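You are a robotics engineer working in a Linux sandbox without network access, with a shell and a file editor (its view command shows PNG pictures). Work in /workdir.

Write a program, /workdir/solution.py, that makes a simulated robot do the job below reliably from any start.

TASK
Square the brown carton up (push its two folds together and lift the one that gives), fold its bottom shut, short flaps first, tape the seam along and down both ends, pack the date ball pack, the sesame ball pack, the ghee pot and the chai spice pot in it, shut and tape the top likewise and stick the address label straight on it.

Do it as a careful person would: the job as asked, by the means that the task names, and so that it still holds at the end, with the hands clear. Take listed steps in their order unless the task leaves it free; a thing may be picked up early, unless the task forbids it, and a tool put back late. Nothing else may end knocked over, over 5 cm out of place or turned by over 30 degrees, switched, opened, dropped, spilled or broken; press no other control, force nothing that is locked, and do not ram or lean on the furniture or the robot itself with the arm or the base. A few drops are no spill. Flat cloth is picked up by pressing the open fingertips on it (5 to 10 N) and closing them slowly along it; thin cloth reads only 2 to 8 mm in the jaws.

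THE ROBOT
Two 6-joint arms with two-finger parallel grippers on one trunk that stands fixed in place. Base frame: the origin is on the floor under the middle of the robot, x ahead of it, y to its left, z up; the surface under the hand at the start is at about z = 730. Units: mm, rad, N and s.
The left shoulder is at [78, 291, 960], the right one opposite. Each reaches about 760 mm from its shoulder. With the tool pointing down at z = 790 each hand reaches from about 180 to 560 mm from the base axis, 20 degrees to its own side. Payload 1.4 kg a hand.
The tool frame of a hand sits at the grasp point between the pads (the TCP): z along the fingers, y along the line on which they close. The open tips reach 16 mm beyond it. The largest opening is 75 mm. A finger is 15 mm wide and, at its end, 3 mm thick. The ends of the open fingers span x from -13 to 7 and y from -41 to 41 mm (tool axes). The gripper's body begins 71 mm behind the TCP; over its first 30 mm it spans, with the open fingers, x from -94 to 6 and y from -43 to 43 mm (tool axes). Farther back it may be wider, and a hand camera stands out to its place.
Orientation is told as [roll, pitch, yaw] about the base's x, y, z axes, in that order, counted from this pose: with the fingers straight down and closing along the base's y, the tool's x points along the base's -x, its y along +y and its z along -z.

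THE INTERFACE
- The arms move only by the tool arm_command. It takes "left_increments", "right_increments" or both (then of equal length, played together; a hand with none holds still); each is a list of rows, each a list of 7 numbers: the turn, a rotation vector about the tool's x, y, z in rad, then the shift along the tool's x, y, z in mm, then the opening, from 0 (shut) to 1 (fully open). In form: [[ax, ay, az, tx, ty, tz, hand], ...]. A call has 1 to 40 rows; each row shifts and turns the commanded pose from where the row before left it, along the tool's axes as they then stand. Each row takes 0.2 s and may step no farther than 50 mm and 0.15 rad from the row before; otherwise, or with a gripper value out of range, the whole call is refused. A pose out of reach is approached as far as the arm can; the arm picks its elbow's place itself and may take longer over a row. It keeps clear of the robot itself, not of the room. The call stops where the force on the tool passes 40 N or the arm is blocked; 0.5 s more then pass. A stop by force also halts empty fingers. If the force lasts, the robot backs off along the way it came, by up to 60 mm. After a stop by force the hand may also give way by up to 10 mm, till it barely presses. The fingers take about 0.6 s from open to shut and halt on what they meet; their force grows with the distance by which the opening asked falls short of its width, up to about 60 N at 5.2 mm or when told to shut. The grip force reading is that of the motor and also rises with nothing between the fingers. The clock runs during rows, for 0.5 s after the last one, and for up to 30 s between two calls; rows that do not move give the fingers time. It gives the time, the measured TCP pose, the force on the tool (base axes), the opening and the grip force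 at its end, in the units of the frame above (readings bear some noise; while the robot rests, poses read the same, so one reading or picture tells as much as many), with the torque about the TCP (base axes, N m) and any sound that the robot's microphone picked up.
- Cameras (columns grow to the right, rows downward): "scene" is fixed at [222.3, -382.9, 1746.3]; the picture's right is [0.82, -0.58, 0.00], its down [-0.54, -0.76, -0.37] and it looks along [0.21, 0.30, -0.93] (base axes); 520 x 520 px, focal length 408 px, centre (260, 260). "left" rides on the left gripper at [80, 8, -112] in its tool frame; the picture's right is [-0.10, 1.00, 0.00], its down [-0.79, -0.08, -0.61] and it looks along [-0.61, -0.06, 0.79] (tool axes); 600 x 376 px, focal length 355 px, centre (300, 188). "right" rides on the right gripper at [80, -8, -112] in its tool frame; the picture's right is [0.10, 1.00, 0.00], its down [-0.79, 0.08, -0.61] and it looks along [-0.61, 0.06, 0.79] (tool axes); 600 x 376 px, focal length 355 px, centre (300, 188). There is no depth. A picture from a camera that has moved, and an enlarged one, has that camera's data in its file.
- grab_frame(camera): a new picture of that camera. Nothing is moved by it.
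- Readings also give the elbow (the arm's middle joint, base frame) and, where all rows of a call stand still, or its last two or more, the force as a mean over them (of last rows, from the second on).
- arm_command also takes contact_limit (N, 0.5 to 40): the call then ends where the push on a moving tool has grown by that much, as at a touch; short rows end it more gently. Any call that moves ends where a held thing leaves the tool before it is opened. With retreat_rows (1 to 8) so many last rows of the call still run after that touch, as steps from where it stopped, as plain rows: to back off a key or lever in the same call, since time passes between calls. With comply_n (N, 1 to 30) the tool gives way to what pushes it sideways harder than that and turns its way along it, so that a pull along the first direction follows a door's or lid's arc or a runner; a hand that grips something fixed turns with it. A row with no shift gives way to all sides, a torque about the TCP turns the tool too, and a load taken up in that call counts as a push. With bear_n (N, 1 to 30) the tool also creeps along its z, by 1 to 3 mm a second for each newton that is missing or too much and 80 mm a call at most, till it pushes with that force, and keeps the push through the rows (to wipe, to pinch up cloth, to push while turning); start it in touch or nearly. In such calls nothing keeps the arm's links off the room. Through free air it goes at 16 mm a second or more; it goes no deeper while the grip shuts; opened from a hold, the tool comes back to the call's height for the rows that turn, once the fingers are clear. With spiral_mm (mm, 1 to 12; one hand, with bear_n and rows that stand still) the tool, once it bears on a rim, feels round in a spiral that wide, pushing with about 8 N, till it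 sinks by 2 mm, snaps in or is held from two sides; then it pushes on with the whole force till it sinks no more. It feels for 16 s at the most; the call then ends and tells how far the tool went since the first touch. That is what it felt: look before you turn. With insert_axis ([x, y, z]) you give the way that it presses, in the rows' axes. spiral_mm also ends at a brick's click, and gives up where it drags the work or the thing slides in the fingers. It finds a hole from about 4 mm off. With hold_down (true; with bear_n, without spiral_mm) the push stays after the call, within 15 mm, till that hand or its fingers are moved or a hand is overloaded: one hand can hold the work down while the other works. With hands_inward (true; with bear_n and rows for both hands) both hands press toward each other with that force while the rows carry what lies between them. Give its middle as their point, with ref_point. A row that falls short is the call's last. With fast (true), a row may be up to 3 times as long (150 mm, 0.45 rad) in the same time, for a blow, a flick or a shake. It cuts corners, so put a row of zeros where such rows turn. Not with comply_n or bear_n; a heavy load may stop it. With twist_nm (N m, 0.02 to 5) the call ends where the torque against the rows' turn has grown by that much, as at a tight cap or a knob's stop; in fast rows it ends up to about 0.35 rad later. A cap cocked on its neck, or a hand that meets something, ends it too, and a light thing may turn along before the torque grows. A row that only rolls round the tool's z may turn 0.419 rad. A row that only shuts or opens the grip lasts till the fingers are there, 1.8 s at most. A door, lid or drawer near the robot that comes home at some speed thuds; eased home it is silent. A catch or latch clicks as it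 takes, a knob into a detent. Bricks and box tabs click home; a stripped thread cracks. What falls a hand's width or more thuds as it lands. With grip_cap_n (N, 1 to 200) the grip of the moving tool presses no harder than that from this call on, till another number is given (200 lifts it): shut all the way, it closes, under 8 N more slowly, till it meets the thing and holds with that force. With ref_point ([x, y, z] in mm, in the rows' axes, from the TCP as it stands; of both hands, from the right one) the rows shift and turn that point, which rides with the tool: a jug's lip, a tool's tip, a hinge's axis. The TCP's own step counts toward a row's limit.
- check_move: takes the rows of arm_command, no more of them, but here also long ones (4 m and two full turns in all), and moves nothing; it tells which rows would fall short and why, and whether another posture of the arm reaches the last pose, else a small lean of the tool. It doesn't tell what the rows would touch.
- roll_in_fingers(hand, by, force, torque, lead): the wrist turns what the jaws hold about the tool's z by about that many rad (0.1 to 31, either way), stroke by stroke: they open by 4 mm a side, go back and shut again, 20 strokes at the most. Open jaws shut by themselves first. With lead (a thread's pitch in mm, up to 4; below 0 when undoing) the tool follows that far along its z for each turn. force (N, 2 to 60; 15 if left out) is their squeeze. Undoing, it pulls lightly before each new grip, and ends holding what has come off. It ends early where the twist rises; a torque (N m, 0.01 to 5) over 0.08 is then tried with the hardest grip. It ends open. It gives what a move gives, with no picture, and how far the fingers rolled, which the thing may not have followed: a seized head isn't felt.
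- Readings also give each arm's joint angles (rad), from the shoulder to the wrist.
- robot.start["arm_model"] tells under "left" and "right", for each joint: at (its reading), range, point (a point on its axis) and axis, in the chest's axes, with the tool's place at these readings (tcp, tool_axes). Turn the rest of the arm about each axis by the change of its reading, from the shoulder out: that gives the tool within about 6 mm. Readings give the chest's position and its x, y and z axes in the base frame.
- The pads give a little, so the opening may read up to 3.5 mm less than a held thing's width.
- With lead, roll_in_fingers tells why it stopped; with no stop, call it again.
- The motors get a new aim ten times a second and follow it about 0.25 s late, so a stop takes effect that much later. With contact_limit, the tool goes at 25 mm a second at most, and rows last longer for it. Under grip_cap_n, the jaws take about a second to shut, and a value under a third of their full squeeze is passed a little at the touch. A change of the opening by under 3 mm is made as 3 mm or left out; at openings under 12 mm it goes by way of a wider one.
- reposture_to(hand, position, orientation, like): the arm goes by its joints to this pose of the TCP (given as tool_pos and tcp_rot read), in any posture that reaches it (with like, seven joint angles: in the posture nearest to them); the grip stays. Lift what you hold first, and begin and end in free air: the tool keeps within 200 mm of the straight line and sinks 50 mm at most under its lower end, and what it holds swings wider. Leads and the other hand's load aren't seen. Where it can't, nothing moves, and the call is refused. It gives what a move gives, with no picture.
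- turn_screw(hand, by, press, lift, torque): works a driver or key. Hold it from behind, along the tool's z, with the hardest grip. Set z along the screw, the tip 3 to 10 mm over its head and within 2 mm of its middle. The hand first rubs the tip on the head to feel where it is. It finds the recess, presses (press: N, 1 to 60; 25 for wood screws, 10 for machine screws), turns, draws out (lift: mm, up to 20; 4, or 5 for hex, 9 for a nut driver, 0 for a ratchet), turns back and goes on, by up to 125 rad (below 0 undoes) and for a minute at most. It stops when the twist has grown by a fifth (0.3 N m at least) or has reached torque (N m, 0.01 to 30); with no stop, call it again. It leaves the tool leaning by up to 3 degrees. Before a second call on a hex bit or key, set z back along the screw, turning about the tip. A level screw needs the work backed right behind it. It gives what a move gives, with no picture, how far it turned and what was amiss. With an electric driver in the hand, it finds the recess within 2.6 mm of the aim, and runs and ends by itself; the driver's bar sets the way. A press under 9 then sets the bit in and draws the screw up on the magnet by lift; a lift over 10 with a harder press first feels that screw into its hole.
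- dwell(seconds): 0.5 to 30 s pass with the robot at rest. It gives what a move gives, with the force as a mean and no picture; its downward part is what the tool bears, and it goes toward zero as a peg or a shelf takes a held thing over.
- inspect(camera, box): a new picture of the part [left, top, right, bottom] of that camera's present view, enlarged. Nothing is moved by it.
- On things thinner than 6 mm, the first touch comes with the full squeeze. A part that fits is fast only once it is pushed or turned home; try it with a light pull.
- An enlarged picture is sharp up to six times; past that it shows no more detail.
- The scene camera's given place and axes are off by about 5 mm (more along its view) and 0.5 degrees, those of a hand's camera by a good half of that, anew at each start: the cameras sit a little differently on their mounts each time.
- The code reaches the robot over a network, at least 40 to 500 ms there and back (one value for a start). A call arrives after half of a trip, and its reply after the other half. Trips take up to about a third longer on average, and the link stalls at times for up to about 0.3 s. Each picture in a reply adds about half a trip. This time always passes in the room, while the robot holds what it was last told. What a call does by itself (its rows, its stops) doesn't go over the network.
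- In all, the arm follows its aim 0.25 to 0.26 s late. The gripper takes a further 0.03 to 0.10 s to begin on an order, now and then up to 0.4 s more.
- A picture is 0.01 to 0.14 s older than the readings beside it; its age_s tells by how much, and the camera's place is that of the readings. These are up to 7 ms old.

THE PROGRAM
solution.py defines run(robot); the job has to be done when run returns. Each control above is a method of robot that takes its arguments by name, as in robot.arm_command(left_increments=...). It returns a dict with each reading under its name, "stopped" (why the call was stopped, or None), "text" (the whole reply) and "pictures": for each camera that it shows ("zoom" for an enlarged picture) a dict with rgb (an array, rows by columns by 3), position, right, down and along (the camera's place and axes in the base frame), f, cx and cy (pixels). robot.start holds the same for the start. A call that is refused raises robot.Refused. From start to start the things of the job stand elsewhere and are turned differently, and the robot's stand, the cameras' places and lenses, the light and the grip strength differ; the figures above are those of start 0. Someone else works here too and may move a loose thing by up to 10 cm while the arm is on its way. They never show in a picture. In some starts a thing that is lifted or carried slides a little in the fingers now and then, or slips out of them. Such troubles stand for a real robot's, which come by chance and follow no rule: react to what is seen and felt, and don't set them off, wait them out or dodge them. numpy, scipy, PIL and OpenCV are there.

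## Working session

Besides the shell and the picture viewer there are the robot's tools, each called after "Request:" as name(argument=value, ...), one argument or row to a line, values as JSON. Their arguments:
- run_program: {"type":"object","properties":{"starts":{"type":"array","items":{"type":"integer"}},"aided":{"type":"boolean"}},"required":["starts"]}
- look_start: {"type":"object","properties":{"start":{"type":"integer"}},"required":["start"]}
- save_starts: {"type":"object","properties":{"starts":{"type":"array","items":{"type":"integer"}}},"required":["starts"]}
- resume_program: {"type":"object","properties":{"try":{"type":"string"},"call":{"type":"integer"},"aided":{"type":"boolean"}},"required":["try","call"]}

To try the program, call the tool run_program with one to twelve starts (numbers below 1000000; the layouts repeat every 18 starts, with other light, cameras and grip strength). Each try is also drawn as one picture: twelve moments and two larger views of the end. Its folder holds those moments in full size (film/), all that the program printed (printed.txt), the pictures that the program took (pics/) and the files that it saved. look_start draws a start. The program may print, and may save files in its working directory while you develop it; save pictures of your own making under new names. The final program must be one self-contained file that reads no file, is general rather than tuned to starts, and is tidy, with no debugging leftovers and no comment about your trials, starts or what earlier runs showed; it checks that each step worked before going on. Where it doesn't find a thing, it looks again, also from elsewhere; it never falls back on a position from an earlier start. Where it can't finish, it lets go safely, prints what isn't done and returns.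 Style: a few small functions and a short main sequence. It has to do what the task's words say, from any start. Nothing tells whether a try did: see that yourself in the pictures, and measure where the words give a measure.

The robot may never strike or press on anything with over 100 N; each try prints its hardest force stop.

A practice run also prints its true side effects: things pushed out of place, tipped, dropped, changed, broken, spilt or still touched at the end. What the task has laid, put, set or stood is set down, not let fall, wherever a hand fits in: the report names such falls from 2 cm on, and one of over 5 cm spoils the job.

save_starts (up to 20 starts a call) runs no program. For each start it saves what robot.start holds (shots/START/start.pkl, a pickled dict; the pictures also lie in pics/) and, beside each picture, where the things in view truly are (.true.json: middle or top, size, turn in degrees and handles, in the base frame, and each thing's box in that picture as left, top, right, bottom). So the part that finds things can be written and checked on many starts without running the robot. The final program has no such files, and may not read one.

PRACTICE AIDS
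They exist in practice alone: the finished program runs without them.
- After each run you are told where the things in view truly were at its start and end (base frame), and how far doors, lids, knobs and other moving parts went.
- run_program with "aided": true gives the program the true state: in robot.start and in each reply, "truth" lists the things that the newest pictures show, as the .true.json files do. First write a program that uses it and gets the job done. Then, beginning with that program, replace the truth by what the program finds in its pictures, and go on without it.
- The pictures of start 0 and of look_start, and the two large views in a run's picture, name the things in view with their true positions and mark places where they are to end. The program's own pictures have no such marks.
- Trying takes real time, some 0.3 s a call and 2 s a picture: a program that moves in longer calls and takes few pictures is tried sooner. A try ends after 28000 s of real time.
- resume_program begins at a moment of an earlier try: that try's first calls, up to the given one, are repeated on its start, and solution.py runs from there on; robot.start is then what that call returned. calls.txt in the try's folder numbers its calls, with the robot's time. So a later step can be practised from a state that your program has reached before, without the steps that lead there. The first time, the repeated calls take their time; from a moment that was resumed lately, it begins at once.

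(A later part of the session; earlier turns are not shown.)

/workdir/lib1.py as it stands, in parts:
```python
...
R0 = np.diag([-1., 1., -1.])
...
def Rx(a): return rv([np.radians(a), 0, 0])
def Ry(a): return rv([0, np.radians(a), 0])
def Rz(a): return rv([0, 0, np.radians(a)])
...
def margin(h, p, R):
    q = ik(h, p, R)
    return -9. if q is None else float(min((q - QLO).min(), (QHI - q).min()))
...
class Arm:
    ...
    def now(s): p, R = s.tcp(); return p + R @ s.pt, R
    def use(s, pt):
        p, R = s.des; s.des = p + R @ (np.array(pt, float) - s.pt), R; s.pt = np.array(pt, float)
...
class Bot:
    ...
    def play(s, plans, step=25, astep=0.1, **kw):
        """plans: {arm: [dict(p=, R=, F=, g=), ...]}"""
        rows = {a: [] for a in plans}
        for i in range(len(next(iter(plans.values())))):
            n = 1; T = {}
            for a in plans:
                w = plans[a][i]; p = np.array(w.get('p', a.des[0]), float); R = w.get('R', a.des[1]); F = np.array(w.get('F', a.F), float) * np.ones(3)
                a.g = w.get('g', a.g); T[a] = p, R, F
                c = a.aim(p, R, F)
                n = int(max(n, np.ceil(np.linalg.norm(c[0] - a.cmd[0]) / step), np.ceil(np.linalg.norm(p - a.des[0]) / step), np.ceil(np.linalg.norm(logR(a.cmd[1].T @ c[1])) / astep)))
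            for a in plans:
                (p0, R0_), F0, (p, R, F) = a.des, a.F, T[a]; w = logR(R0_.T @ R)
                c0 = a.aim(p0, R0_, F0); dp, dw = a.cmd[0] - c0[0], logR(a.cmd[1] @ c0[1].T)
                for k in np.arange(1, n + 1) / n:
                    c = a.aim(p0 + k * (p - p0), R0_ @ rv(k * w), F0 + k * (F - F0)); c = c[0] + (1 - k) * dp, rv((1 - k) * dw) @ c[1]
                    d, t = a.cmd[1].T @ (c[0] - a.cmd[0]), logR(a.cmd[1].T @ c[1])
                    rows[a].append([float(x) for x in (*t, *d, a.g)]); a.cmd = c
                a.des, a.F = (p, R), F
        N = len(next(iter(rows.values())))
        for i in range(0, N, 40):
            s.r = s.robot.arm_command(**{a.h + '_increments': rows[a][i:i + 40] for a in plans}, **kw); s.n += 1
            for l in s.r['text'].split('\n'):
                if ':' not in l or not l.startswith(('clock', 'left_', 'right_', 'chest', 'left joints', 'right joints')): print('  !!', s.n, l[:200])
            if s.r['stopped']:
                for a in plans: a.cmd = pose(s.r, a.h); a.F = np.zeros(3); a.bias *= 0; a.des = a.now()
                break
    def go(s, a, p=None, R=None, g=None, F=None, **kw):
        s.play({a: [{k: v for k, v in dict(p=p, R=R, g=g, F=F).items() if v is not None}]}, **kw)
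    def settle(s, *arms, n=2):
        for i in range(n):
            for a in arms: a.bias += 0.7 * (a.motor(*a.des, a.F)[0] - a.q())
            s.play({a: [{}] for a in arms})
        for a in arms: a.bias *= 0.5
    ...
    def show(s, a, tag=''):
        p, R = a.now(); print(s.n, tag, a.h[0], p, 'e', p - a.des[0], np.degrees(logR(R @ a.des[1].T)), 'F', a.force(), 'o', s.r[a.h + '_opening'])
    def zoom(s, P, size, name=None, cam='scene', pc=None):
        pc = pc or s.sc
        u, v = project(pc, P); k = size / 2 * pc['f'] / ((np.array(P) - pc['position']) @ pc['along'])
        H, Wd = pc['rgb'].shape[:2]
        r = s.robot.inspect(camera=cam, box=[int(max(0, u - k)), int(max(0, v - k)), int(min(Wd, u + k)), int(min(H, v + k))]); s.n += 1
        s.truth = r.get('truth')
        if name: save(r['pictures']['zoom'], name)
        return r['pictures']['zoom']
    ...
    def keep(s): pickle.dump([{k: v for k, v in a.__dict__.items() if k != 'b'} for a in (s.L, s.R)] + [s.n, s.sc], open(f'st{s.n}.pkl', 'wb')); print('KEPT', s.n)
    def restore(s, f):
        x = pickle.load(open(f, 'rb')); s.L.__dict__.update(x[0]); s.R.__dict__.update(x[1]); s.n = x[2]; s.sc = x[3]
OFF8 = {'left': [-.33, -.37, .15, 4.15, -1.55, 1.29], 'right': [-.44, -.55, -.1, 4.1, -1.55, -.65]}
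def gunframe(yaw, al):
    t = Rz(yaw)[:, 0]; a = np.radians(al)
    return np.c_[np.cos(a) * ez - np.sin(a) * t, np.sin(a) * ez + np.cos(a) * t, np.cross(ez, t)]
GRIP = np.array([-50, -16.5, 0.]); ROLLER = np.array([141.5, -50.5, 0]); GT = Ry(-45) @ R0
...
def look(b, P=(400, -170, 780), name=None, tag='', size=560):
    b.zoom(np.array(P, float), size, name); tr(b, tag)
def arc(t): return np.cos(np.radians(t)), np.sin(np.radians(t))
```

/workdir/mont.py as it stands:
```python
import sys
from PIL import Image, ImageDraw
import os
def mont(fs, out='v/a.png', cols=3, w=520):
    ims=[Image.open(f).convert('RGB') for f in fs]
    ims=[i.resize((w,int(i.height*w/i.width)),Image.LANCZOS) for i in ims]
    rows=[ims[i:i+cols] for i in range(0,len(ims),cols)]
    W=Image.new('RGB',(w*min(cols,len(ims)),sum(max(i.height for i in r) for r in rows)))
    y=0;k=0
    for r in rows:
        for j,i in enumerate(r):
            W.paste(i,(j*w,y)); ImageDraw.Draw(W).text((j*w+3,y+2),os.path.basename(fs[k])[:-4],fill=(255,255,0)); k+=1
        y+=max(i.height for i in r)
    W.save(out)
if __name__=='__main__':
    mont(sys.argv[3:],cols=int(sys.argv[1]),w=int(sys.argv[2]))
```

```bash
cd /workdir; cat > exp.py <<'E'
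def run(robot):
    b = Bot(robot, OFF8); b.restore('/workdir/runs/017_start8/st8.pkl'); l, r = b.L, b.R
    G = Rz(-14); u = G @ [0, -1, 0]; A = np.array([398, -82, 730.]) - 110 * u; C = A + 370 * u
    RL = G @ Rx(-38) @ Ry(-10) @ R0; RR = G @ Rx(38) @ R0
    l.use([-3, -3, 16]); r.use([-3, 3, 16])
    b.play({l: [dict(p=A - 12 * u + 10 * ez, F=0)], r: [dict(p=C + 20 * u + 12 * ez, F=0)]}, step=8)
    b.play({l: [dict(R=RL)], r: [dict(R=RR)]}, step=8)
    b.play({l: [dict(p=A - 8 * u + 3 * ez, F=-1.5 * ez)], r: [dict(p=C + 10 * u + 10.5 * ez)]}, step=4); b.settle(r); b.show(l); b.show(r)
    b.play({l: [dict(p=A + 3 * ez, F=-1.5 * ez + 2 * u)], r: [dict(p=C + 10.5 * ez, F=-2 * u)]}, step=3); b.show(l); b.show(r)
    for f in (6, 10, 14, 18, 22, 26, 30):
        b.play({l: [dict(F=-2 * ez + f * u)], r: [dict(F=-f * u + (.3 + .015 * f) * ez)]}, step=5); b.show(l); b.show(r)
        if (r.now()[0] - l.now()[0]) @ u < 355: break
    look(b, name='g0'); b.keep()
E
cat lib1.py exp.py > solution.py
```

```text
(no output)
```

Request:
resume_program(
  try="017_start8",
  call=8,
  aided=true,
)

```text
start 8: the program ran to its end; ended at 33 s after 14 calls; force stops 0; side effects: post carton is still touched; post carton right is still touched; post carton back is still touched; post carton left is still touched; picture: runs/018_start8/film.png
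truly, at the start (base frame, mm): brown carton middle [397.0, -88.0, 732.0], turned -104.0 degrees; date ball pack middle [422.0, 142.0, 761.0], turned -153.0 degrees; brown carton inside top [354.0, -77.0, 808.0], turned -104.0 degrees; sesame ball pack middle [383.0, 217.0, 761.0], turned -153.0 degrees; ghee pot middle [380.0, 322.0, 763.0], turned -153.0 degrees; chai spice pot middle [300.0, 281.0, 761.0], turned -153.0 degrees; address label middle [612.0, 22.0, 805.0], turned -66.0 degrees; order board middle [376.0, 231.0, 736.0], turned -153.0 degrees; brown carton front bottom flap middle [311.0, -66.0, 732.0], turned to 0.0 degrees (shut 90.0, open 0.0); brown carton left bottom flap middle [323.0, -33.0, 738.0], turned to 0.0 degrees (shut 90.0, open 0.0); brown carton left wall middle [405.0, -54.0, 738.0], turned to 2.0 degrees (shut 90.0, open 0.0); brown carton back bottom flap middle [273.0, -211.0, 741.0], turned to 0.0 degrees (shut 90.0, open 0.0); brown carton back wall middle [360.0, -233.0, 741.0], turned to 178.0 degrees (shut 90.0, open 0.0); brown carton left top flap middle [488.0, -75.0, 738.0], turned to 0.0 degrees (shut 90.0, open 0.0); brown carton front top flap middle [483.0, -110.0, 732.0], turned to 0.0 degrees (shut 90.0, open 0.0); brown carton back top flap middle [446.0, -255.0, 741.0], turned to 0.0 degrees (shut 90.0, open 0.0)
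truly, at the end (base frame, mm): brown carton middle [391.0, -74.0, 732.0], turned -100.0 degrees; date ball pack middle [422.0, 143.0, 761.0], turned -152.0 degrees; brown carton inside top [347.0, -67.0, 808.0], turned -100.0 degrees; sesame ball pack middle [383.0, 217.0, 761.0], turned -153.0 degrees; ghee pot middle [380.0, 322.0, 763.0], turned -153.0 degrees; chai spice pot middle [300.0, 281.0, 761.0], turned -153.0 degrees; address label middle [612.0, 22.0, 805.0], turned -66.0 degrees; brown carton left wall middle [397.0, -39.0, 744.0], turned to 6.1 degrees (shut 90.0, open 0.0); brown carton right wall middle [360.0, -257.0, 740.0], turned to 6.1 degrees (shut 90.0, open 0.0); brown carton left top flap middle [481.0, -53.0, 744.0], turned to 0.0 degrees (shut 90.0, open 0.0); brown carton back wall middle [366.0, -221.0, 751.0], turned to 173.9 degrees (shut 90.0, open 0.0); brown carton left bottom flap middle [313.0, -25.0, 744.0], turned to 0.0 degrees (shut 90.0, open 0.0); brown carton back top flap middle [454.0, -236.0, 751.0], turned to 0.0 degrees (shut 90.0, open 0.0); brown carton front top flap middle [479.0, -89.0, 732.0], turned to 0.0 degrees (shut 90.0, open 0.0); red tape gun middle [396.0, -490.0, 759.0], turned -2.0 degrees; brown carton front bottom flap middle [303.0, -59.0, 732.0], turned to 0.0 degrees (shut 90.0, open 0.0)
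truly, parts that move: brown carton front bottom flap turns from 90 (shut) to 0 (open) degrees: 0 at the start, 0 to 0 on the way, 0 at the end; brown carton left bottom flap turns from 90 (shut) to 0 (open) degrees: 0 at the start, 0 to 0 on the way, 0 at the end; brown carton left wall turns from 90 (shut) to 0 (open) degrees: 2 at the start, 2 to 6.1 on the way, 6.1 at the end; brown carton back bottom flap turns from 90 (shut) to 0 (open) degrees: 0 at the start, 0 to 0 on the way, 0 at the end; brown carton back wall turns from 90 (shut) to 0 (open) degrees: 178 at the start, 173.9 to 178 on the way, 173.9 at the end; brown carton left top flap turns from 90 (shut) to 0 (open) degrees: 0 at the start, 0 to 0 on the way, 0 at the end; brown carton front top flap turns from 90 (shut) to 0 (open) degrees: 0 at the start, 0 to 0 on the way, 0 at the end; brown carton back top flap turns from 90 (shut) to 0 (open) degrees: 0 at the start, 0 to 0 on the way, 0 at the end
13  l [427.9  32.3 733.6] e [ 1.3 -0.2  0.6] [ 0.  -0.1 -0.1] F [ 0.2 -0.9 -2.1] o 0.0
13  r [ 334.  -343.9  742.4] e [1.3 0.1 1.9] [ 0.2 -0.5  0.2] F [ 0.4  1.7 -3.8] o 0.0
14  l [423.1  22.6 733.2] e [-1.5 -2.1  0.2] [-0.5  0.5 -0.2] F [-0.1 -2.  -2. ] o 0.0
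14  r [ 336.7 -331.9  741.2] e [1.6 2.4 0.7] [ 0.6 -0.5 -0.1] F [ 0.   1.7 -1.1] o 0.0
15  l [421.5  19.4 732.5] e [-3.1 -5.3 -0.5] [-0.4  0.6 -0.7] F [-0.9 -4.6 -1. ] o 0.0
15  r [ 335.9 -331.6  741. ] e [0.8 2.7 0.5] [ 0.9 -0.5  0.1] F [ 1.   5.5 -0.7] o 0.0
16  l [420.4  20.5 731.5] e [-4.2 -4.3 -1.5] [-0.4  0.6 -0.9] F [-1.9 -8.6 -0.8] o 0.0
16  r [ 335.8 -332.4  740.4] e [ 0.7  1.9 -0.1] [ 0.5 -0.4  0. ] F [ 1.9  9.4 -0.2] o 0.0
17  l [422.1  20.  731.8] e [-2.5 -4.8 -1.2] [-0.3 -0.1 -1. ] F [ -3.4 -11.9  -0. ] o 0.0
17  r [ 336.4 -333.6  742.1] e [1.3 0.7 1.6] [ 0.8 -0.4  0.1] F [ 3.4 14.1 -1.4] o 0.0
18  l [420.4  21.6 730.8] e [-4.2 -3.1 -2.2] [ 0.2  0.3 -1.1] F [ -4.3 -16.3   0.3] o 0.0
18  r [ 337.  -333.9  741.5] e [1.9 0.3 1. ] [ 0.7 -0.7 -0.1] F [ 4.  18.  -0.9] o 0.0
19  l [418.8  22.9 729.9] e [-5.8 -1.8 -3.1] [ 0.3  0.6 -1.1] F [ -5.3 -20.4   0.4] o 0.0
19  r [ 338.1 -334.6  743.3] e [ 3.  -0.3  2.8] [ 0.4 -0.9 -0. ] F [ 5.1 22.4 -1.1] o 0.0
20  l [416.7  23.5 728.5] e [-7.9 -1.2 -4.5] [ 0.6  0.8 -1.1] F [ -6.5 -24.    1.2] o 0.0
20  r [ 339.4 -335.4  743. ] e [ 4.3 -1.1  2.5] [ 0.4 -1.2 -0.2] F [ 5.8 26.3 -0.7] o 0.0
21  l [413.3  25.5 727.6] e [-11.3   0.7  -5.4] [ 0.9  2.  -0.9] F [ -7.1 -28.8   0.9] o 0.0
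21  r [ 343.6 -334.9  744.8] e [ 8.5 -0.6  4.3] [ 1.4 -2.1 -0.8] F [ 6.4 30.3 -1. ] o 0.0
  T  C[391, -74, 732] y-100 t0 bB0 bT0 bW174 fB0 fT0 lB0 lT0 lW6
KEPT 22
```

```bash
cd /workdir
cat > exp.py <<'E'
def run(robot):
    b = Bot(robot, OFF8); b.restore('/workdir/runs/018_start8/st22.pkl'); l, r = b.L, b.R
    G = Rz(-12); u = G @ [0, -1, 0]; A = np.array([395, -76, 730.]) - 110 * u; B = A + 220 * u + 4 * ez
    RR = r.des[1]
    def at(t, fr, ft, shift=0):
        c, s = arc(t); rad = c * u + s * ez; tan = -s * u + c * ez; F = -fr * rad + ft * tan
        return {l: [dict(p=A + 3 * ez + shift * u, F=-2 * ez - (F @ u) * u)], r: [dict(p=B + shift * u + 150 * rad - 4 * tan, F=F)]}
    for t, fr, ft, sh in ((12, 20, 1, 0), (20, 16, 1, 0), (35, 10, 2, 10), (55, 6, 2.5, 30), (75, 4, 2.5, 60), (90, 3, 2.5, 90)):
        b.play(at(t, fr, ft, sh), step=5); b.show(l); b.show(r); look(b, name=f'a{t}', tag=t)
    b.keep()
E
cat lib1.py exp.py > solution.py
```

```text
(no output)
```

Request:
resume_program(
  try="018_start8",
  call=22,
  aided=true,
)

```text
start 8: the program ran to its end; ended at 49 s after 12 calls; force stops 0; side effects: post carton right is still touched; post carton back is still touched; post carton left is still touched; picture: runs/019_start8/film.png
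truly, at the start (base frame, mm): brown carton middle [397.0, -88.0, 732.0], turned -104.0 degrees; date ball pack middle [422.0, 142.0, 761.0], turned -153.0 degrees; brown carton inside top [354.0, -77.0, 808.0], turned -104.0 degrees; sesame ball pack middle [383.0, 217.0, 761.0], turned -153.0 degrees; ghee pot middle [380.0, 322.0, 763.0], turned -153.0 degrees; chai spice pot middle [300.0, 281.0, 761.0], turned -153.0 degrees; address label middle [612.0, 22.0, 805.0], turned -66.0 degrees; order board middle [376.0, 231.0, 736.0], turned -153.0 degrees; brown carton front bottom flap middle [311.0, -66.0, 732.0], turned to 0.0 degrees (shut 90.0, open 0.0); brown carton left bottom flap middle [323.0, -33.0, 738.0], turned to 0.0 degrees (shut 90.0, open 0.0); brown carton left wall middle [405.0, -54.0, 738.0], turned to 2.0 degrees (shut 90.0, open 0.0); brown carton back bottom flap middle [273.0, -211.0, 741.0], turned to 0.0 degrees (shut 90.0, open 0.0); brown carton back wall middle [360.0, -233.0, 741.0], turned to 178.0 degrees (shut 90.0, open 0.0); brown carton left top flap middle [488.0, -75.0, 738.0], turned to 0.0 degrees (shut 90.0, open 0.0); brown carton front top flap middle [483.0, -110.0, 732.0], turned to 0.0 degrees (shut 90.0, open 0.0); brown carton back top flap middle [446.0, -255.0, 741.0], turned to 0.0 degrees (shut 90.0, open 0.0)
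truly, at the end (base frame, mm): brown carton middle [391.0, -99.0, 735.0], turned -103.0 degrees; date ball pack middle [419.0, 145.0, 761.0], turned -153.0 degrees; sesame ball pack middle [383.0, 217.0, 761.0], turned -153.0 degrees; chai spice pot middle [300.0, 281.0, 761.0], turned -153.0 degrees; address label middle [612.0, 22.0, 805.0], turned -66.0 degrees; brown carton left wall middle [406.0, -32.0, 796.0], turned to 53.1 degrees (shut 90.0, open 0.0); brown carton right wall middle [357.0, -250.0, 800.0], turned to 53.1 degrees (shut 90.0, open 0.0); brown carton left top flap middle [489.0, -51.0, 796.0], turned to 0.0 degrees (shut 90.0, open 0.0); brown carton right top flap middle [439.0, -269.0, 800.0], turned to -0.0 degrees (shut 90.0, open 0.0); brown carton left bottom flap middle [323.0, -14.0, 796.0], turned to 0.0 degrees (shut 90.0, open 0.0); brown carton back wall middle [372.0, -183.0, 861.0], turned to 126.9 degrees (shut 90.0, open 0.0); brown carton right bottom flap middle [274.0, -231.0, 800.0], turned to -0.0 degrees (shut 90.0, open 0.0); brown carton back top flap middle [458.0, -203.0, 861.0], turned to 0.0 degrees (shut 90.0, open 0.0); brown carton front top flap middle [477.0, -118.0, 735.0], turned to 0.0 degrees (shut 90.0, open 0.0); brown carton front bottom flap middle [304.0, -79.0, 735.0], turned to 0.0 degrees (shut 90.0, open 0.0); brown carton back bottom flap middle [285.0, -164.0, 861.0], turned to 0.0 degrees (shut 90.0, open 0.0)
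truly, parts that move: brown carton front bottom flap turns from 90 (shut) to 0 (open) degrees: 0 at the start, 0 to 0.1 on the way, 0 at the end; brown carton left bottom flap turns from 90 (shut) to 0 (open) degrees: 0 at the start, 0 to 0 on the way, 0 at the end; brown carton left wall turns from 90 (shut) to 0 (open) degrees: 2 at the start, 2 to 53.1 on the way, 53.1 at the end; brown carton back bottom flap turns from 90 (shut) to 0 (open) degrees: 0 at the start, 0 to 0 on the way, 0 at the end; brown carton back wall turns from 90 (shut) to 0 (open) degrees: 178 at the start, 126.9 to 178 on the way, 126.9 at the end; brown carton left top flap turns from 90 (shut) to 0 (open) degrees: 0 at the start, 0 to 0 on the way, 0 at the end; brown carton front top flap turns from 90 (shut) to 0 (open) degrees: 0 at the start, 0 to 0 on the way, 0 at the end; brown carton back top flap turns from 90 (shut) to 0 (open) degrees: 0 at the start, 0 to 0 on the way, 0 at the end
23  l [407.6  26.3 731. ] e [-10.2  -5.3  -2. ] [-0.5  2.3 -0.9] F [ -3.2 -17.9  -0.1] o 0.0
23  r [ 349.2 -332.6  755. ] e [ 7.7 -4.7 -6.2] [-0.3 -2.1  0. ] F [ 2.6 18.8 -2.1] o 0.0
  T 12 C[390, -74, 732] y-99 t0 bT0 bW172 fB0 fT0 lB0 lT0 lW8 rB-0 rW8
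25  l [406.   25.7 731.9] e [-11.8  -5.9  -1.1] [-0.9  2.8 -1. ] F [ -1.8 -13.8  -1. ] o 0.0
25  r [ 345.8 -328.3  769.7] e [  3.3  -5.5 -11.9] [-1.2 -1.2  0.6] F [ 1.9 13.9 -1.3] o 0.0
  T 20 C[389, -74, 732] y-100 t0 bT0 bW166 fB0 fT0 lB0 lT0 lW14 rB-0 rW14
27  l [404.6  23.1 732.3] e [-11.2   1.3  -0.7] [-0.5  2.9 -0.5] F [ -0.2 -10.8  -3.8] o 0.0
27  r [ 341.5 -315.5  805.4] e [ -2.5   0.3 -11.3] [-0.7  0.3  0.9] F [1.1 6.7 0.4] o 0.0
  T 35 C[387, -75, 732] y-101 t0 bB0 bT0 bW152 fB0 fT0 lB0 lT0 lW28 rB-0 rW28
29  l [408.   12.6 732.3] e [-3.7 10.3 -0.7] [0.6 2.1 0.6] F [  0.2 -10.2  -6. ] o 0.0
29  r [ 344.2 -299.7  843.8] e [ -3.1   0.6 -10.7] [-0.3  1.   0.7] F [0.9 3.2 0.2] o 0.0
  T 55 C[385, -83, 735] y-101 t1 bT0 bW139 fB0 fT0 lB0 lT0 lW41 rB-0 rT-0 rW41
31  l [409.9   3.3 733.2] e [ 4.5 30.4  0.2] [3.6 2.2 2.4] F [  1.  -15.6 -11. ] o 0.0
31  r [ 349.1 -289.2  864.3] e [ -1.7  -5.2 -13.6] [-1.3  0.8  0.3] F [ 0.4  2.7 -0.1] o 0.0
  T 75 C[390, -98, 734] y-103 t1 bT0 bW128 fB0 fT0 lB0 lT0 lW52 rB-0 rT-0 rW52
33  l [409.2  -3.  732.6] e [10.  53.4 -0.4] [6.7 2.5 3.8] F [  1.6 -21.7 -16.8] o 0.0
33  r [ 351.  -291.7  865.5] e [ -1.6 -16.1 -18.5] [-3.5  0.8  0.2] F [ 0.9  4.8 -0.7] o 0.0
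  T 90 C[391, -99, 735] y-103 t2 bT0 bW127 fB0 fT0 lB0 lT0 lW53 rB-0 rT-0 rW53
KEPT 34
```

```bash
cd /workdir
cat > t.py <<'E'
exec(open('lib1.py').read())
pt=GT.T@(ROLLER-GRIP)
for S in ([500,-140,754],[400,-140,754],[500,-280,754],[400,-280,754]):
  for yaw in (150,165,180,195):
    o=[]
    for al in (90,100,110,125,140,160,180,195):
        R=gunframe(yaw,al)@GT; o.append(margin('right',np.array(S)-R@pt,R))
    print(S,yaw,np.round(o,2).tolist())
E
python3 t.py
```

```text
[500, -140, 754] 150 [-0.89, -0.63, -0.25, -0.08, -0.19, -0.24, -0.24, -0.2]
[500, -140, 754] 165 [-1.18, -0.98, -0.54, 0.15, 0.09, 0.07, 0.1, 0.14]
[500, -140, 754] 180 [-1.16, -0.88, -0.32, 0.27, 0.45, 0.45, 0.33, -9.0]
[500, -140, 754] 195 [-0.85, -0.19, 0.34, 0.47, 0.58, 0.59, -9.0, -9.0]
[400, -140, 754] 150 [-1.11, -0.78, -0.39, -0.27, -0.32, -0.31, -0.25, -0.18]
[400, -140, 754] 165 [-1.57, -1.56, -1.51, -0.19, 0.01, 0.03, 0.1, 0.15]
[400, -140, 754] 180 [-5.92, -2.68, -3.15, -0.12, 0.24, 0.43, 0.45, 0.17]
[400, -140, 754] 195 [-1.4, -0.13, 0.01, 0.21, 0.53, 0.69, 0.26, -0.25]
[500, -280, 754] 150 [-1.37, -1.22, -0.81, 0.06, 0.15, 0.15, 0.19, 0.21]
[500, -280, 754] 165 [-1.28, -1.0, -0.38, 0.2, 0.55, 0.55, 0.33, -9.0]
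[500, -280, 754] 180 [-0.91, 0.15, 0.26, 0.42, 0.55, 0.54, -0.18, -9.0]
[500, -280, 754] 195 [-3.07, 0.2, 0.27, 0.41, 0.48, 0.1, -9.0, -9.0]
[400, -280, 754] 150 [-2.45, -2.42, -2.3, -0.3, 0.05, 0.27, 0.32, 0.35]
[400, -280, 754] 165 [-5.92, -2.8, -0.94, -0.06, 0.28, 0.71, 0.47, 0.09]
[400, -280, 754] 180 [-3.64, 0.27, 0.28, 0.39, 0.54, 0.56, 0.17, -0.23]
[400, -280, 754] 195 [-3.31, 0.24, 0.34, 0.42, 0.41, 0.24, -0.09, -9.0]
```

```bash
cd /workdir; cat > exp.py <<'E'
def run(robot):
    b = Bot(robot, OFF8); b.restore('/workdir/runs/016_start8/st18.pkl'); a = b.R
    b.go(b.L, [330, 150, 950], R0)
    for k, (al, yaw, S, f, d) in enumerate(((105, 190, [420, -290, 754], 12, 60), (135, 185, [450, -210, 754], 18, 80), (178, 172, [440, -100, 752], 15, 70))):
        S = np.array(S, float); G = gunframe(yaw, al); t = Rz(yaw)[:, 0]
        b.go(a, a.des[0] + 50 * ez, F=0); b.go(a, S + 60 * ez, G @ GT); b.go(a, S + 8 * ez); b.settle(a)
        b.go(a, S, F=[0, 0, -3], step=4); b.go(a, F=[0, 0, -f], step=5); b.show(a); robot.dwell(seconds=1.5); b.n += 1
        b.go(a, S + d * t, step=6); b.show(a)
        b.go(a, F=0, step=5); b.go(a, S + d * t + 40 * ez, step=8); b.show(a)
        b.zoom(np.array([420, -200, 760.]), 420, f'g{k}')
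E
cat lib1.py exp.py > solution.py
```

```text
(no output)
```

Request:
resume_program(
  try="016_start8",
  call=18,
  aided=false,
)

```text
start 8: the program ran to its end; ended at 99 s after 37 calls; force stops 0; side effects: post gun is still touched; picture: runs/020_start8/film.png
truly, at the start (base frame, mm): brown carton middle [397.0, -88.0, 732.0], turned -104.0 degrees; date ball pack middle [422.0, 142.0, 761.0], turned -153.0 degrees; brown carton inside top [354.0, -77.0, 808.0], turned -104.0 degrees; sesame ball pack middle [383.0, 217.0, 761.0], turned -153.0 degrees; ghee pot middle [380.0, 322.0, 763.0], turned -153.0 degrees; chai spice pot middle [300.0, 281.0, 761.0], turned -153.0 degrees; address label middle [612.0, 22.0, 805.0], turned -66.0 degrees; order board middle [376.0, 231.0, 736.0], turned -153.0 degrees; brown carton front bottom flap middle [311.0, -66.0, 732.0], turned to 0.0 degrees (shut 90.0, open 0.0); brown carton left bottom flap middle [323.0, -33.0, 738.0], turned to 0.0 degrees (shut 90.0, open 0.0); brown carton left wall middle [405.0, -54.0, 738.0], turned to 2.0 degrees (shut 90.0, open 0.0); brown carton back bottom flap middle [273.0, -211.0, 741.0], turned to 0.0 degrees (shut 90.0, open 0.0); brown carton back wall middle [360.0, -233.0, 741.0], turned to 178.0 degrees (shut 90.0, open 0.0); brown carton left top flap middle [488.0, -75.0, 738.0], turned to 0.0 degrees (shut 90.0, open 0.0); brown carton front top flap middle [483.0, -110.0, 732.0], turned to 0.0 degrees (shut 90.0, open 0.0); brown carton back top flap middle [446.0, -255.0, 741.0], turned to 0.0 degrees (shut 90.0, open 0.0)
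truly, at the end (base frame, mm): brown carton middle [301.0, -66.0, 732.0], turned -104.0 degrees; date ball pack middle [422.0, 142.0, 761.0], turned -153.0 degrees; brown carton inside top [258.0, -55.0, 808.0], turned -104.0 degrees; sesame ball pack middle [383.0, 217.0, 761.0], turned -153.0 degrees; ghee pot middle [380.0, 322.0, 763.0], turned -153.0 degrees; chai spice pot middle [300.0, 281.0, 761.0], turned -153.0 degrees; address label middle [612.0, 22.0, 805.0], turned -66.0 degrees; red tape gun middle [481.0, -109.0, 932.0], turned 35.0 degrees; order board middle [376.0, 231.0, 736.0], turned -153.0 degrees; brown carton left top flap middle [392.0, -52.0, 738.0], turned to 0.0 degrees (shut 90.0, open 0.0); brown carton front top flap middle [388.0, -87.0, 732.0], turned to 0.0 degrees (shut 90.0, open 0.0); brown carton left wall middle [310.0, -32.0, 738.0], turned to 2.0 degrees (shut 90.0, open 0.0); brown carton back top flap middle [352.0, -233.0, 741.0], turned to 0.5 degrees (shut 90.0, open 0.0); brown carton left bottom flap middle [227.0, -11.0, 738.0], turned to 0.0 degrees (shut 90.0, open 0.0); label feeder middle [636.0, 32.0, 767.0], turned -66.0 degrees; brown carton back wall middle [266.0, -211.0, 741.0], turned to 178.0 degrees (shut 90.0, open 0.0)
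truly, parts that move: brown carton front bottom flap turns from 90 (shut) to 0 (open) degrees: 0 at the start, 0 to 0 on the way, 0 at the end; brown carton left bottom flap turns from 90 (shut) to 0 (open) degrees: 0 at the start, 0 to 0 on the way, 0 at the end; brown carton left wall turns from 90 (shut) to 0 (open) degrees: 2 at the start, 2 to 2 on the way, 2 at the end; brown carton back bottom flap turns from 90 (shut) to 0 (open) degrees: 0 at the start, 0 to 0 on the way, 0 at the end; brown carton back wall turns from 90 (shut) to 0 (open) degrees: 178 at the start, 178 to 178 on the way, 178 at the end; brown carton left top flap turns from 90 (shut) to 0 (open) degrees: 0 at the start, 0 to 0 on the way, 0 at the end; brown carton front top flap turns from 90 (shut) to 0 (open) degrees: 0 at the start, 0 to 0 on the way, 0 at the end; brown carton back top flap turns from 90 (shut) to 0 (open) degrees: 0 at the start, 0 to 0.5 on the way, 0.5 at the end
  !! 22 right hand out of reach, approached as far as the arm can: row 3 (row 3: the arm would meet the robot's body; short by 11.0 mm and 0.0 rad)
  !! 23 right hand out of reach, approached as far as the arm can: row 1 (row 1: the arm would meet the robot's body; short by 9.0 mm and 0.017 rad)
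  !! 24 right hand out of reach, approached as far as the arm can: row 1 (row 1: the arm would meet the robot's body; short by 9.0 mm and 0.017 rad)
  !! 25 right hand out of reach, approached as far as the arm can: row 1 (row 1: the arm would meet the robot's body; short by 4.0 mm and 0.017 rad)
  !! 26 right hand out of reach, approached as far as the arm can: row 1 (row 1: the arm would meet the robot's body; short by 4.0 mm and 0.017 rad)
26  r [ 422.4 -289.9  779.1] e [ 2.4  0.1 25.1] [ 1.8  0.2 -1.1] F [  9.1   4.4 -20.8] o 21.8
  !! 28 right hand out of reach, approached as far as the arm can: row 1 (row 1: the arm would meet the robot's body; short by 4.0 mm and 0.0 rad)
28  r [ 422.4 -289.9  779.1] e [61.5 10.5 25.1] [ 1.8  0.2 -1.1] F [-48.6 -38.2   9.8] o 21.8
  !! 29 right hand out of reach, approached as far as the arm can: row 10 (row 10: joint 4 at its end (1 is at the shoulder); short by 5.0 mm and 0.017 rad)
  !! 30 right hand out of reach, approached as far as the arm can: row 2 (row 2: joint 4 at its end (1 is at the shoulder); short by 10.0 mm and 0.0 rad)
30  r [ 438.8 -292.6  835.1] e [77.9  7.8 41.1] [ 9.5 -1.9 -5.9] F [-77.  -47.3   7. ] o 21.8
LIMIT right [ 360.9 -300.4  844. ] [-1.21, 0.54, 2.35, 1.55, 0.64, -1.13]
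LIMIT right [ 360.9 -300.4  844. ] [-1.21, 0.54, 2.35, 1.55, 0.64, -1.13]
  !! 32 right hand out of reach, approached as far as the arm can: row 1 (row 1: the arm would meet the robot's body; short by 21.0 mm and 0.0 rad)
LIMIT right [ 360.9 -300.4  844. ] [-1.21, 0.54, 2.35, 1.55, 0.64, -1.13]
38  r [ 475.  -195.8  751.5] e [25.  14.2 -2.5] [1.  2.  1.5] F [-23.2 -26.3  18.4] o 21.8
40  r [ 397.8 -177.3  752.6] e [27.5 39.6 -1.4] [ 1.3 -0.   5.6] F [-59.7 -71.7  77.8] o 21.8
42  r [ 409.2 -192.4  794.2] e [38.9 24.6  0.2] [ 6.5 -0.1 -3.9] F [-51.7 -51.4  55.8] o 21.8
50  r [ 481.5 -107.8  754.1] e [41.5 -7.8  2.1] [ 0.5 -0.  -1.8] F [  3.1   1.8 -22.6] o 21.8
52  r [ 443.1 -100.9  753.8] e [ 72.5 -10.6   1.8] [-0.2 -5.5 -1.7] F [  1.2   0.1 -19.9] o 21.8
54  r [420.3 -87.5 794.7] e [49.6  2.8  2.7] [ 4.1 -0.8 -3.4] F [  0.8   2.7 -12.2] o 21.8
```

```bash
cd /workdir; python3 mont.py 3 600 runs/020_start8/g[0-2].png
```

```text
(no output)
```

View /workdir/v/a.png

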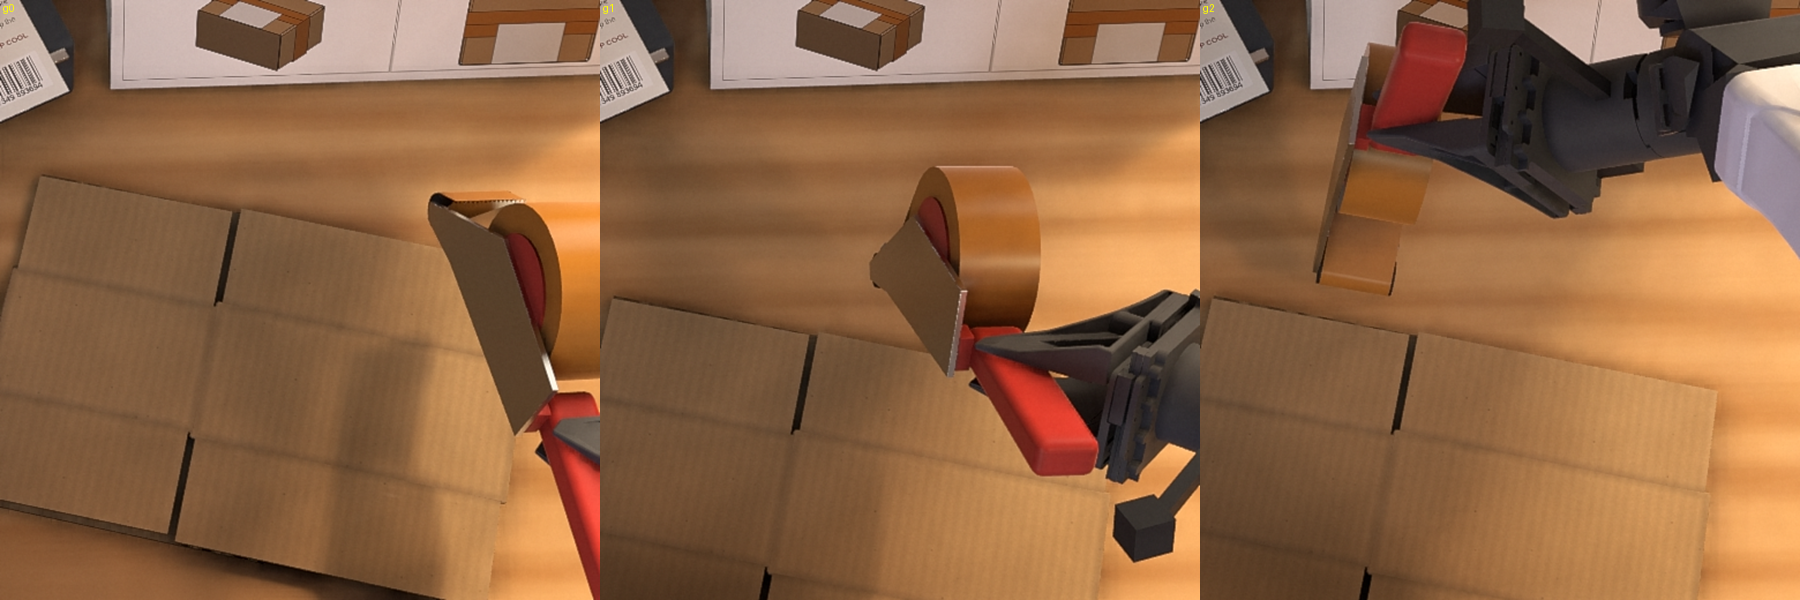

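```bash
cd /workdir
python3 - <<'E'
s=open('lib1.py').read()
s=s.replace("""            if s.r['stopped']:
                for a in plans: a.cmd""","""            if s.r['stopped'] or 'out of reach' in s.r['text']:
                for a in plans: a.cmd""")
open('lib1.py','w').write(s)
E
cat > exp.py <<'E'
def run(robot):
    b = Bot(robot, OFF8); l, r = b.L, b.R
    G = Rz(-14); u = G @ [0, -1, 0]; A = np.array([397, -88, 730.]) - 110 * u; C = A + 370 * u; B = A + 220 * u + 4 * ez
    RL = G @ Rx(-20) @ Ry(-10) @ R0; RR = lambda t: G @ Rx(t) @ R0
    l.use([-3, -3, 16]); r.use([-3, -20, 16])
    b.play({l: [dict(p=A - 12 * u + 90 * ez, R=RL, g=0)], r: [dict(p=C + 12 * u + 90 * ez, R=RR(20), g=40 / 75)]})
    b.play({l: [dict(p=A - 12 * u + 12 * ez)], r: [dict(p=C + 12 * u + 20 * ez)]}); b.settle(l, r)
    b.play({l: [dict(p=A - 8 * u + 4.5 * ez)], r: [dict(p=C + 8 * u + 10.5 * ez)]}, step=4); b.settle(l, r); b.show(l); b.show(r)
    b.play({l: [dict(p=A + 4.5 * ez, F=3 * u)], r: [dict(p=C + 10.5 * ez, F=-3 * u)]}, step=3); b.show(l); b.show(r)
    def at(t, fr, ft, tilt=20, left=True):
        c, s = arc(t); rad = c * u + s * ez; tan = -s * u + c * ez; F = -fr * rad + ft * tan
        o = {r: [dict(p=B + 150 * rad + ez, F=F, R=RR(tilt))]}
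        if left: o[l] = [dict(F=-2 * ez - (F @ u) * u)]
        return o
    for t, fr, ft, tl in ((2, 18, 0, 20), (10, 18, 1, 20), (20, 14, 1.5, 20), (35, 9, 2, 20), (55, 7, 2.5, 10), (75, 10, 3, 0)):
        b.play(at(t, fr, ft, tl), step=5); b.show(l); b.show(r)
        if t in (10, 35, 75): look(b, name=f'a{t}', tag=t)
    b.keep()
E
cat lib1.py exp.py > solution.py
```

```text
(no output)
```

Request:
run_program(
  starts=[8],
  aided=true,
)

```text
start 8: the program ran to its end; ended at 29 s after 17 calls; force stops 0; side effects: post carton right is still touched; post carton back is still touched; post carton left is still touched; picture: runs/021_start8/film.png
truly, at the start (base frame, mm): brown carton middle [397.0, -88.0, 732.0], turned -104.0 degrees; date ball pack middle [422.0, 142.0, 761.0], turned -153.0 degrees; brown carton inside top [354.0, -77.0, 808.0], turned -104.0 degrees; sesame ball pack middle [383.0, 217.0, 761.0], turned -153.0 degrees; ghee pot middle [380.0, 322.0, 763.0], turned -153.0 degrees; chai spice pot middle [300.0, 281.0, 761.0], turned -153.0 degrees; address label middle [612.0, 22.0, 805.0], turned -66.0 degrees; order board middle [376.0, 231.0, 736.0], turned -153.0 degrees; brown carton front bottom flap middle [311.0, -66.0, 732.0], turned to 0.0 degrees (shut 90.0, open 0.0); brown carton left bottom flap middle [323.0, -33.0, 738.0], turned to 0.0 degrees (shut 90.0, open 0.0); brown carton left wall middle [405.0, -54.0, 738.0], turned to 2.0 degrees (shut 90.0, open 0.0); brown carton back bottom flap middle [273.0, -211.0, 741.0], turned to 0.0 degrees (shut 90.0, open 0.0); brown carton back wall middle [360.0, -233.0, 741.0], turned to 178.0 degrees (shut 90.0, open 0.0); brown carton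 left top flap middle [488.0, -75.0, 738.0], turned to 0.0 degrees (shut 90.0, open 0.0); brown carton front top flap middle [483.0, -110.0, 732.0], turned to 0.0 degrees (shut 90.0, open 0.0); brown carton back top flap middle [446.0, -255.0, 741.0], turned to 0.0 degrees (shut 90.0, open 0.0)
truly, at the end (base frame, mm): brown carton middle [399.0, -83.0, 733.0], turned -103.0 degrees; date ball pack middle [422.0, 142.0, 761.0], turned -153.0 degrees; sesame ball pack middle [383.0, 217.0, 761.0], turned -153.0 degrees; ghee pot middle [380.0, 322.0, 763.0], turned -153.0 degrees; chai spice pot middle [300.0, 281.0, 761.0], turned -153.0 degrees; address label middle [612.0, 22.0, 805.0], turned -66.0 degrees; brown carton left wall middle [423.0, 17.0, 810.0], turned to 83.6 degrees (shut 90.0, open 0.0); brown carton back wall middle [395.0, -101.0, 885.0], turned to 96.4 degrees (shut 90.0, open 0.0); brown carton right wall middle [371.0, -201.0, 808.0], turned to 83.6 degrees (shut 90.0, open 0.0); brown carton left top flap middle [505.0, -3.0, 810.0], turned to 0.0 degrees (shut 90.0, open 0.0); brown carton left bottom flap middle [340.0, 36.0, 810.0], turned to 0.0 degrees (shut 90.0, open 0.0); brown carton right top flap middle [454.0, -220.0, 808.0], turned to -0.0 degrees (shut 90.0, open 0.0); brown carton back top flap middle [481.0, -121.0, 885.0], turned to 0.0 degrees (shut 90.0, open 0.0); brown carton right bottom flap middle [288.0, -181.0, 808.0], turned to -0.0 degrees (shut 90.0, open 0.0); brown carton back bottom flap middle [308.0, -80.0, 885.0], turned to 0.0 degrees (shut 90.0, open 0.0); brown carton front top flap middle [485.0, -104.0, 733.0], turned to 0.1 degrees (shut 90.0, open 0.0)
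truly, parts that move: brown carton front bottom flap turns from 90 (shut) to 0 (open) degrees: 0 at the start, 0 to 0 on the way, 0 at the end; brown carton left bottom flap turns from 90 (shut) to 0 (open) degrees: 0 at the start, 0 to 0 on the way, 0 at the end; brown carton left wall turns from 90 (shut) to 0 (open) degrees: 2 at the start, 2 to 83.6 on the way, 83.6 at the end; brown carton back bottom flap turns from 90 (shut) to 0 (open) degrees: 0 at the start, 0 to 0 on the way, 0 at the end; brown carton back wall turns from 90 (shut) to 0 (open) degrees: 178 at the start, 96.4 to 178 on the way, 96.4 at the end; brown carton left top flap turns from 90 (shut) to 0 (open) degrees: 0 at the start, 0 to 0 on the way, 0 at the end; brown carton front top flap turns from 90 (shut) to 0 (open) degrees: 0 at the start, 0 to 0.1 on the way, 0.1 at the end; brown carton back top flap turns from 90 (shut) to 0 (open) degrees: 0 at the start, 0 to 0 on the way, 0 at the end
7  l [427.3  27.2 735.1] e [1.8 0.7 0.6] [-0.1  0.2  0.4] F [ 0.3 -0.7 -1.6] o 0.0
7  r [ 332.  -346.9  740.6] e [-0.1  1.1  0.1] [ 0.2 -0.   0.1] F [ 0.   0.2 -1.5] o 40.2
8  l [422.3  13.2 737.5] e [-1.3 -5.5  3. ] [-1.1  0.3 -0.4] F [-0.2 -2.4 -1. ] o 0.0
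8  r [ 333.7 -336.7  740.3] e [-0.4  3.6 -0.2] [ 1.  0. -0.] F [ 0.5  2.1 -0.3] o 40.2
9  l [425.8  17.1 733.7] e [ 2.2 -1.7 -0.8] [-0.1 -0.6 -0.8] F [ -4.8 -17.3  -0.7] o 0.0
9  r [ 332.2 -340.9  739.5] e [-1.9 -0.7 -0.7] [0.1 0.5 0.3] F [ 4.6 17.8 -0.7] o 41.3
10  l [425.7  17.5 734. ] e [ 2.1 -1.3 -0.5] [-0.  -0.7 -0.8] F [ -4.8 -17.4  -0.8] o 0.0
10  r [ 331.8 -339.1  755.2] e [-2.9 -1.1 -5.8] [0.1 0.4 0.3] F [ 4.  16.9  1.4] o 41.3
  T 10 C[397, -82, 732] y-103 t0 bB0 bT0 bW172 fB0 fT0 lB0 lT0 lW8 rB-0
12  l [422.1  16.7 732.5] e [-1.5 -2.  -2. ] [-0.4  0.3 -0.5] F [ -3.2 -12.7  -1.1] o 0.0
12  r [ 335.9 -333.9  779.1] e [-0.4 -2.4 -7.2] [-0.2 -0.2  0.2] F [ 2.6 12.7  1. ] o 41.0
13  l [420.4  16.3 732. ] e [-3.2 -2.4 -2.5] [-0.5  0.6 -0.4] F [-1.8 -7.4 -1.2] o 0.0
13  r [ 342.3 -315.1  815.6] e [ 1.7 -1.2 -5.4] [-0.  -0.1  0.3] F [ 1.7  7.7 -0.6] o 40.6
  T 35 C[399, -82, 732] y-103 t0 bB0 bT0 bW148 fB0 fT0 lB0 lT0 lW32 rB-0
15  l [419.7  17.  731.7] e [-3.9 -1.8 -2.8] [-0.3  1.  -0.2] F [-0.8 -5.3 -1.5] o 0.0
15  r [ 351.2 -280.6  854.9] e [ 1.7 -2.4 -2.9] [-0.1 -0.3 -0. ] F [ 1.4  6.  -3.2] o 40.6
16  l [419.7  15.6 732.3] e [-3.9 -3.2 -2.2] [-0.4  0.9 -0.4] F [-0.7 -4.6 -1.4] o 0.0
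16  r [ 368.2 -213.   883.9] e [ 7.2 19.4  4. ] [ 4.9 -1.7  0.1] F [  2.    2.4 -11.1] o 40.6
  T 75 C[399, -83, 733] y-103 t1 bB0 bT0 bW96 fT0 lB0 lT0 lW84 rB-0 rW84
KEPT 17
```

```bash
cd /workdir; cat > exp.py <<'E'
def run(robot):
    b = Bot(robot, OFF8); b.restore('/workdir/runs/021_start8/st17.pkl'); l, r = b.L, b.R
    G = Rz(-13); u = G @ [0, -1, 0]; A = np.array([399, -83, 730.]) - 110 * u; B = A + 220 * u + 4 * ez
    def at(t, fr, ft):
        c, s = arc(t); rad = c * u + s * ez; tan = -s * u + c * ez; F = -fr * rad + ft * tan
        return {r: [dict(p=B + 150 * rad + ez, F=F)]}
    b.play(at(86, 12, 2)); b.go(l, A - 15 * u + 15 * ez, F=0, step=6); b.go(l, A - 60 * u + 90 * ez); b.go(l, [300, 250, 950]); b.show(r)
    for t in (95, 105, 115, 125, 130):
        b.play(at(t, 10, 1.5), step=5); b.show(r)
    look(b, name='a', tag=t); b.keep()
    for t, fr, ft in ((120, 6, .8), (110, 5, .5), (100, 4, 0), (90, 3, 0)):
        b.play(at(t, fr, ft), step=5); b.show(r)
    look(b, tag=t)
    b.go(r, r.des[0] + 25 * ez + 15 * u, F=0, step=3); b.go(r, r.des[0] + 50 * ez + 15 * u); look(b, name='b', tag='free')
    robot.dwell(seconds=10); b.n += 1; look(b, tag='10 s'); b.keep()
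E
cat lib1.py exp.py > solution.py
```

```text
(no output)
```

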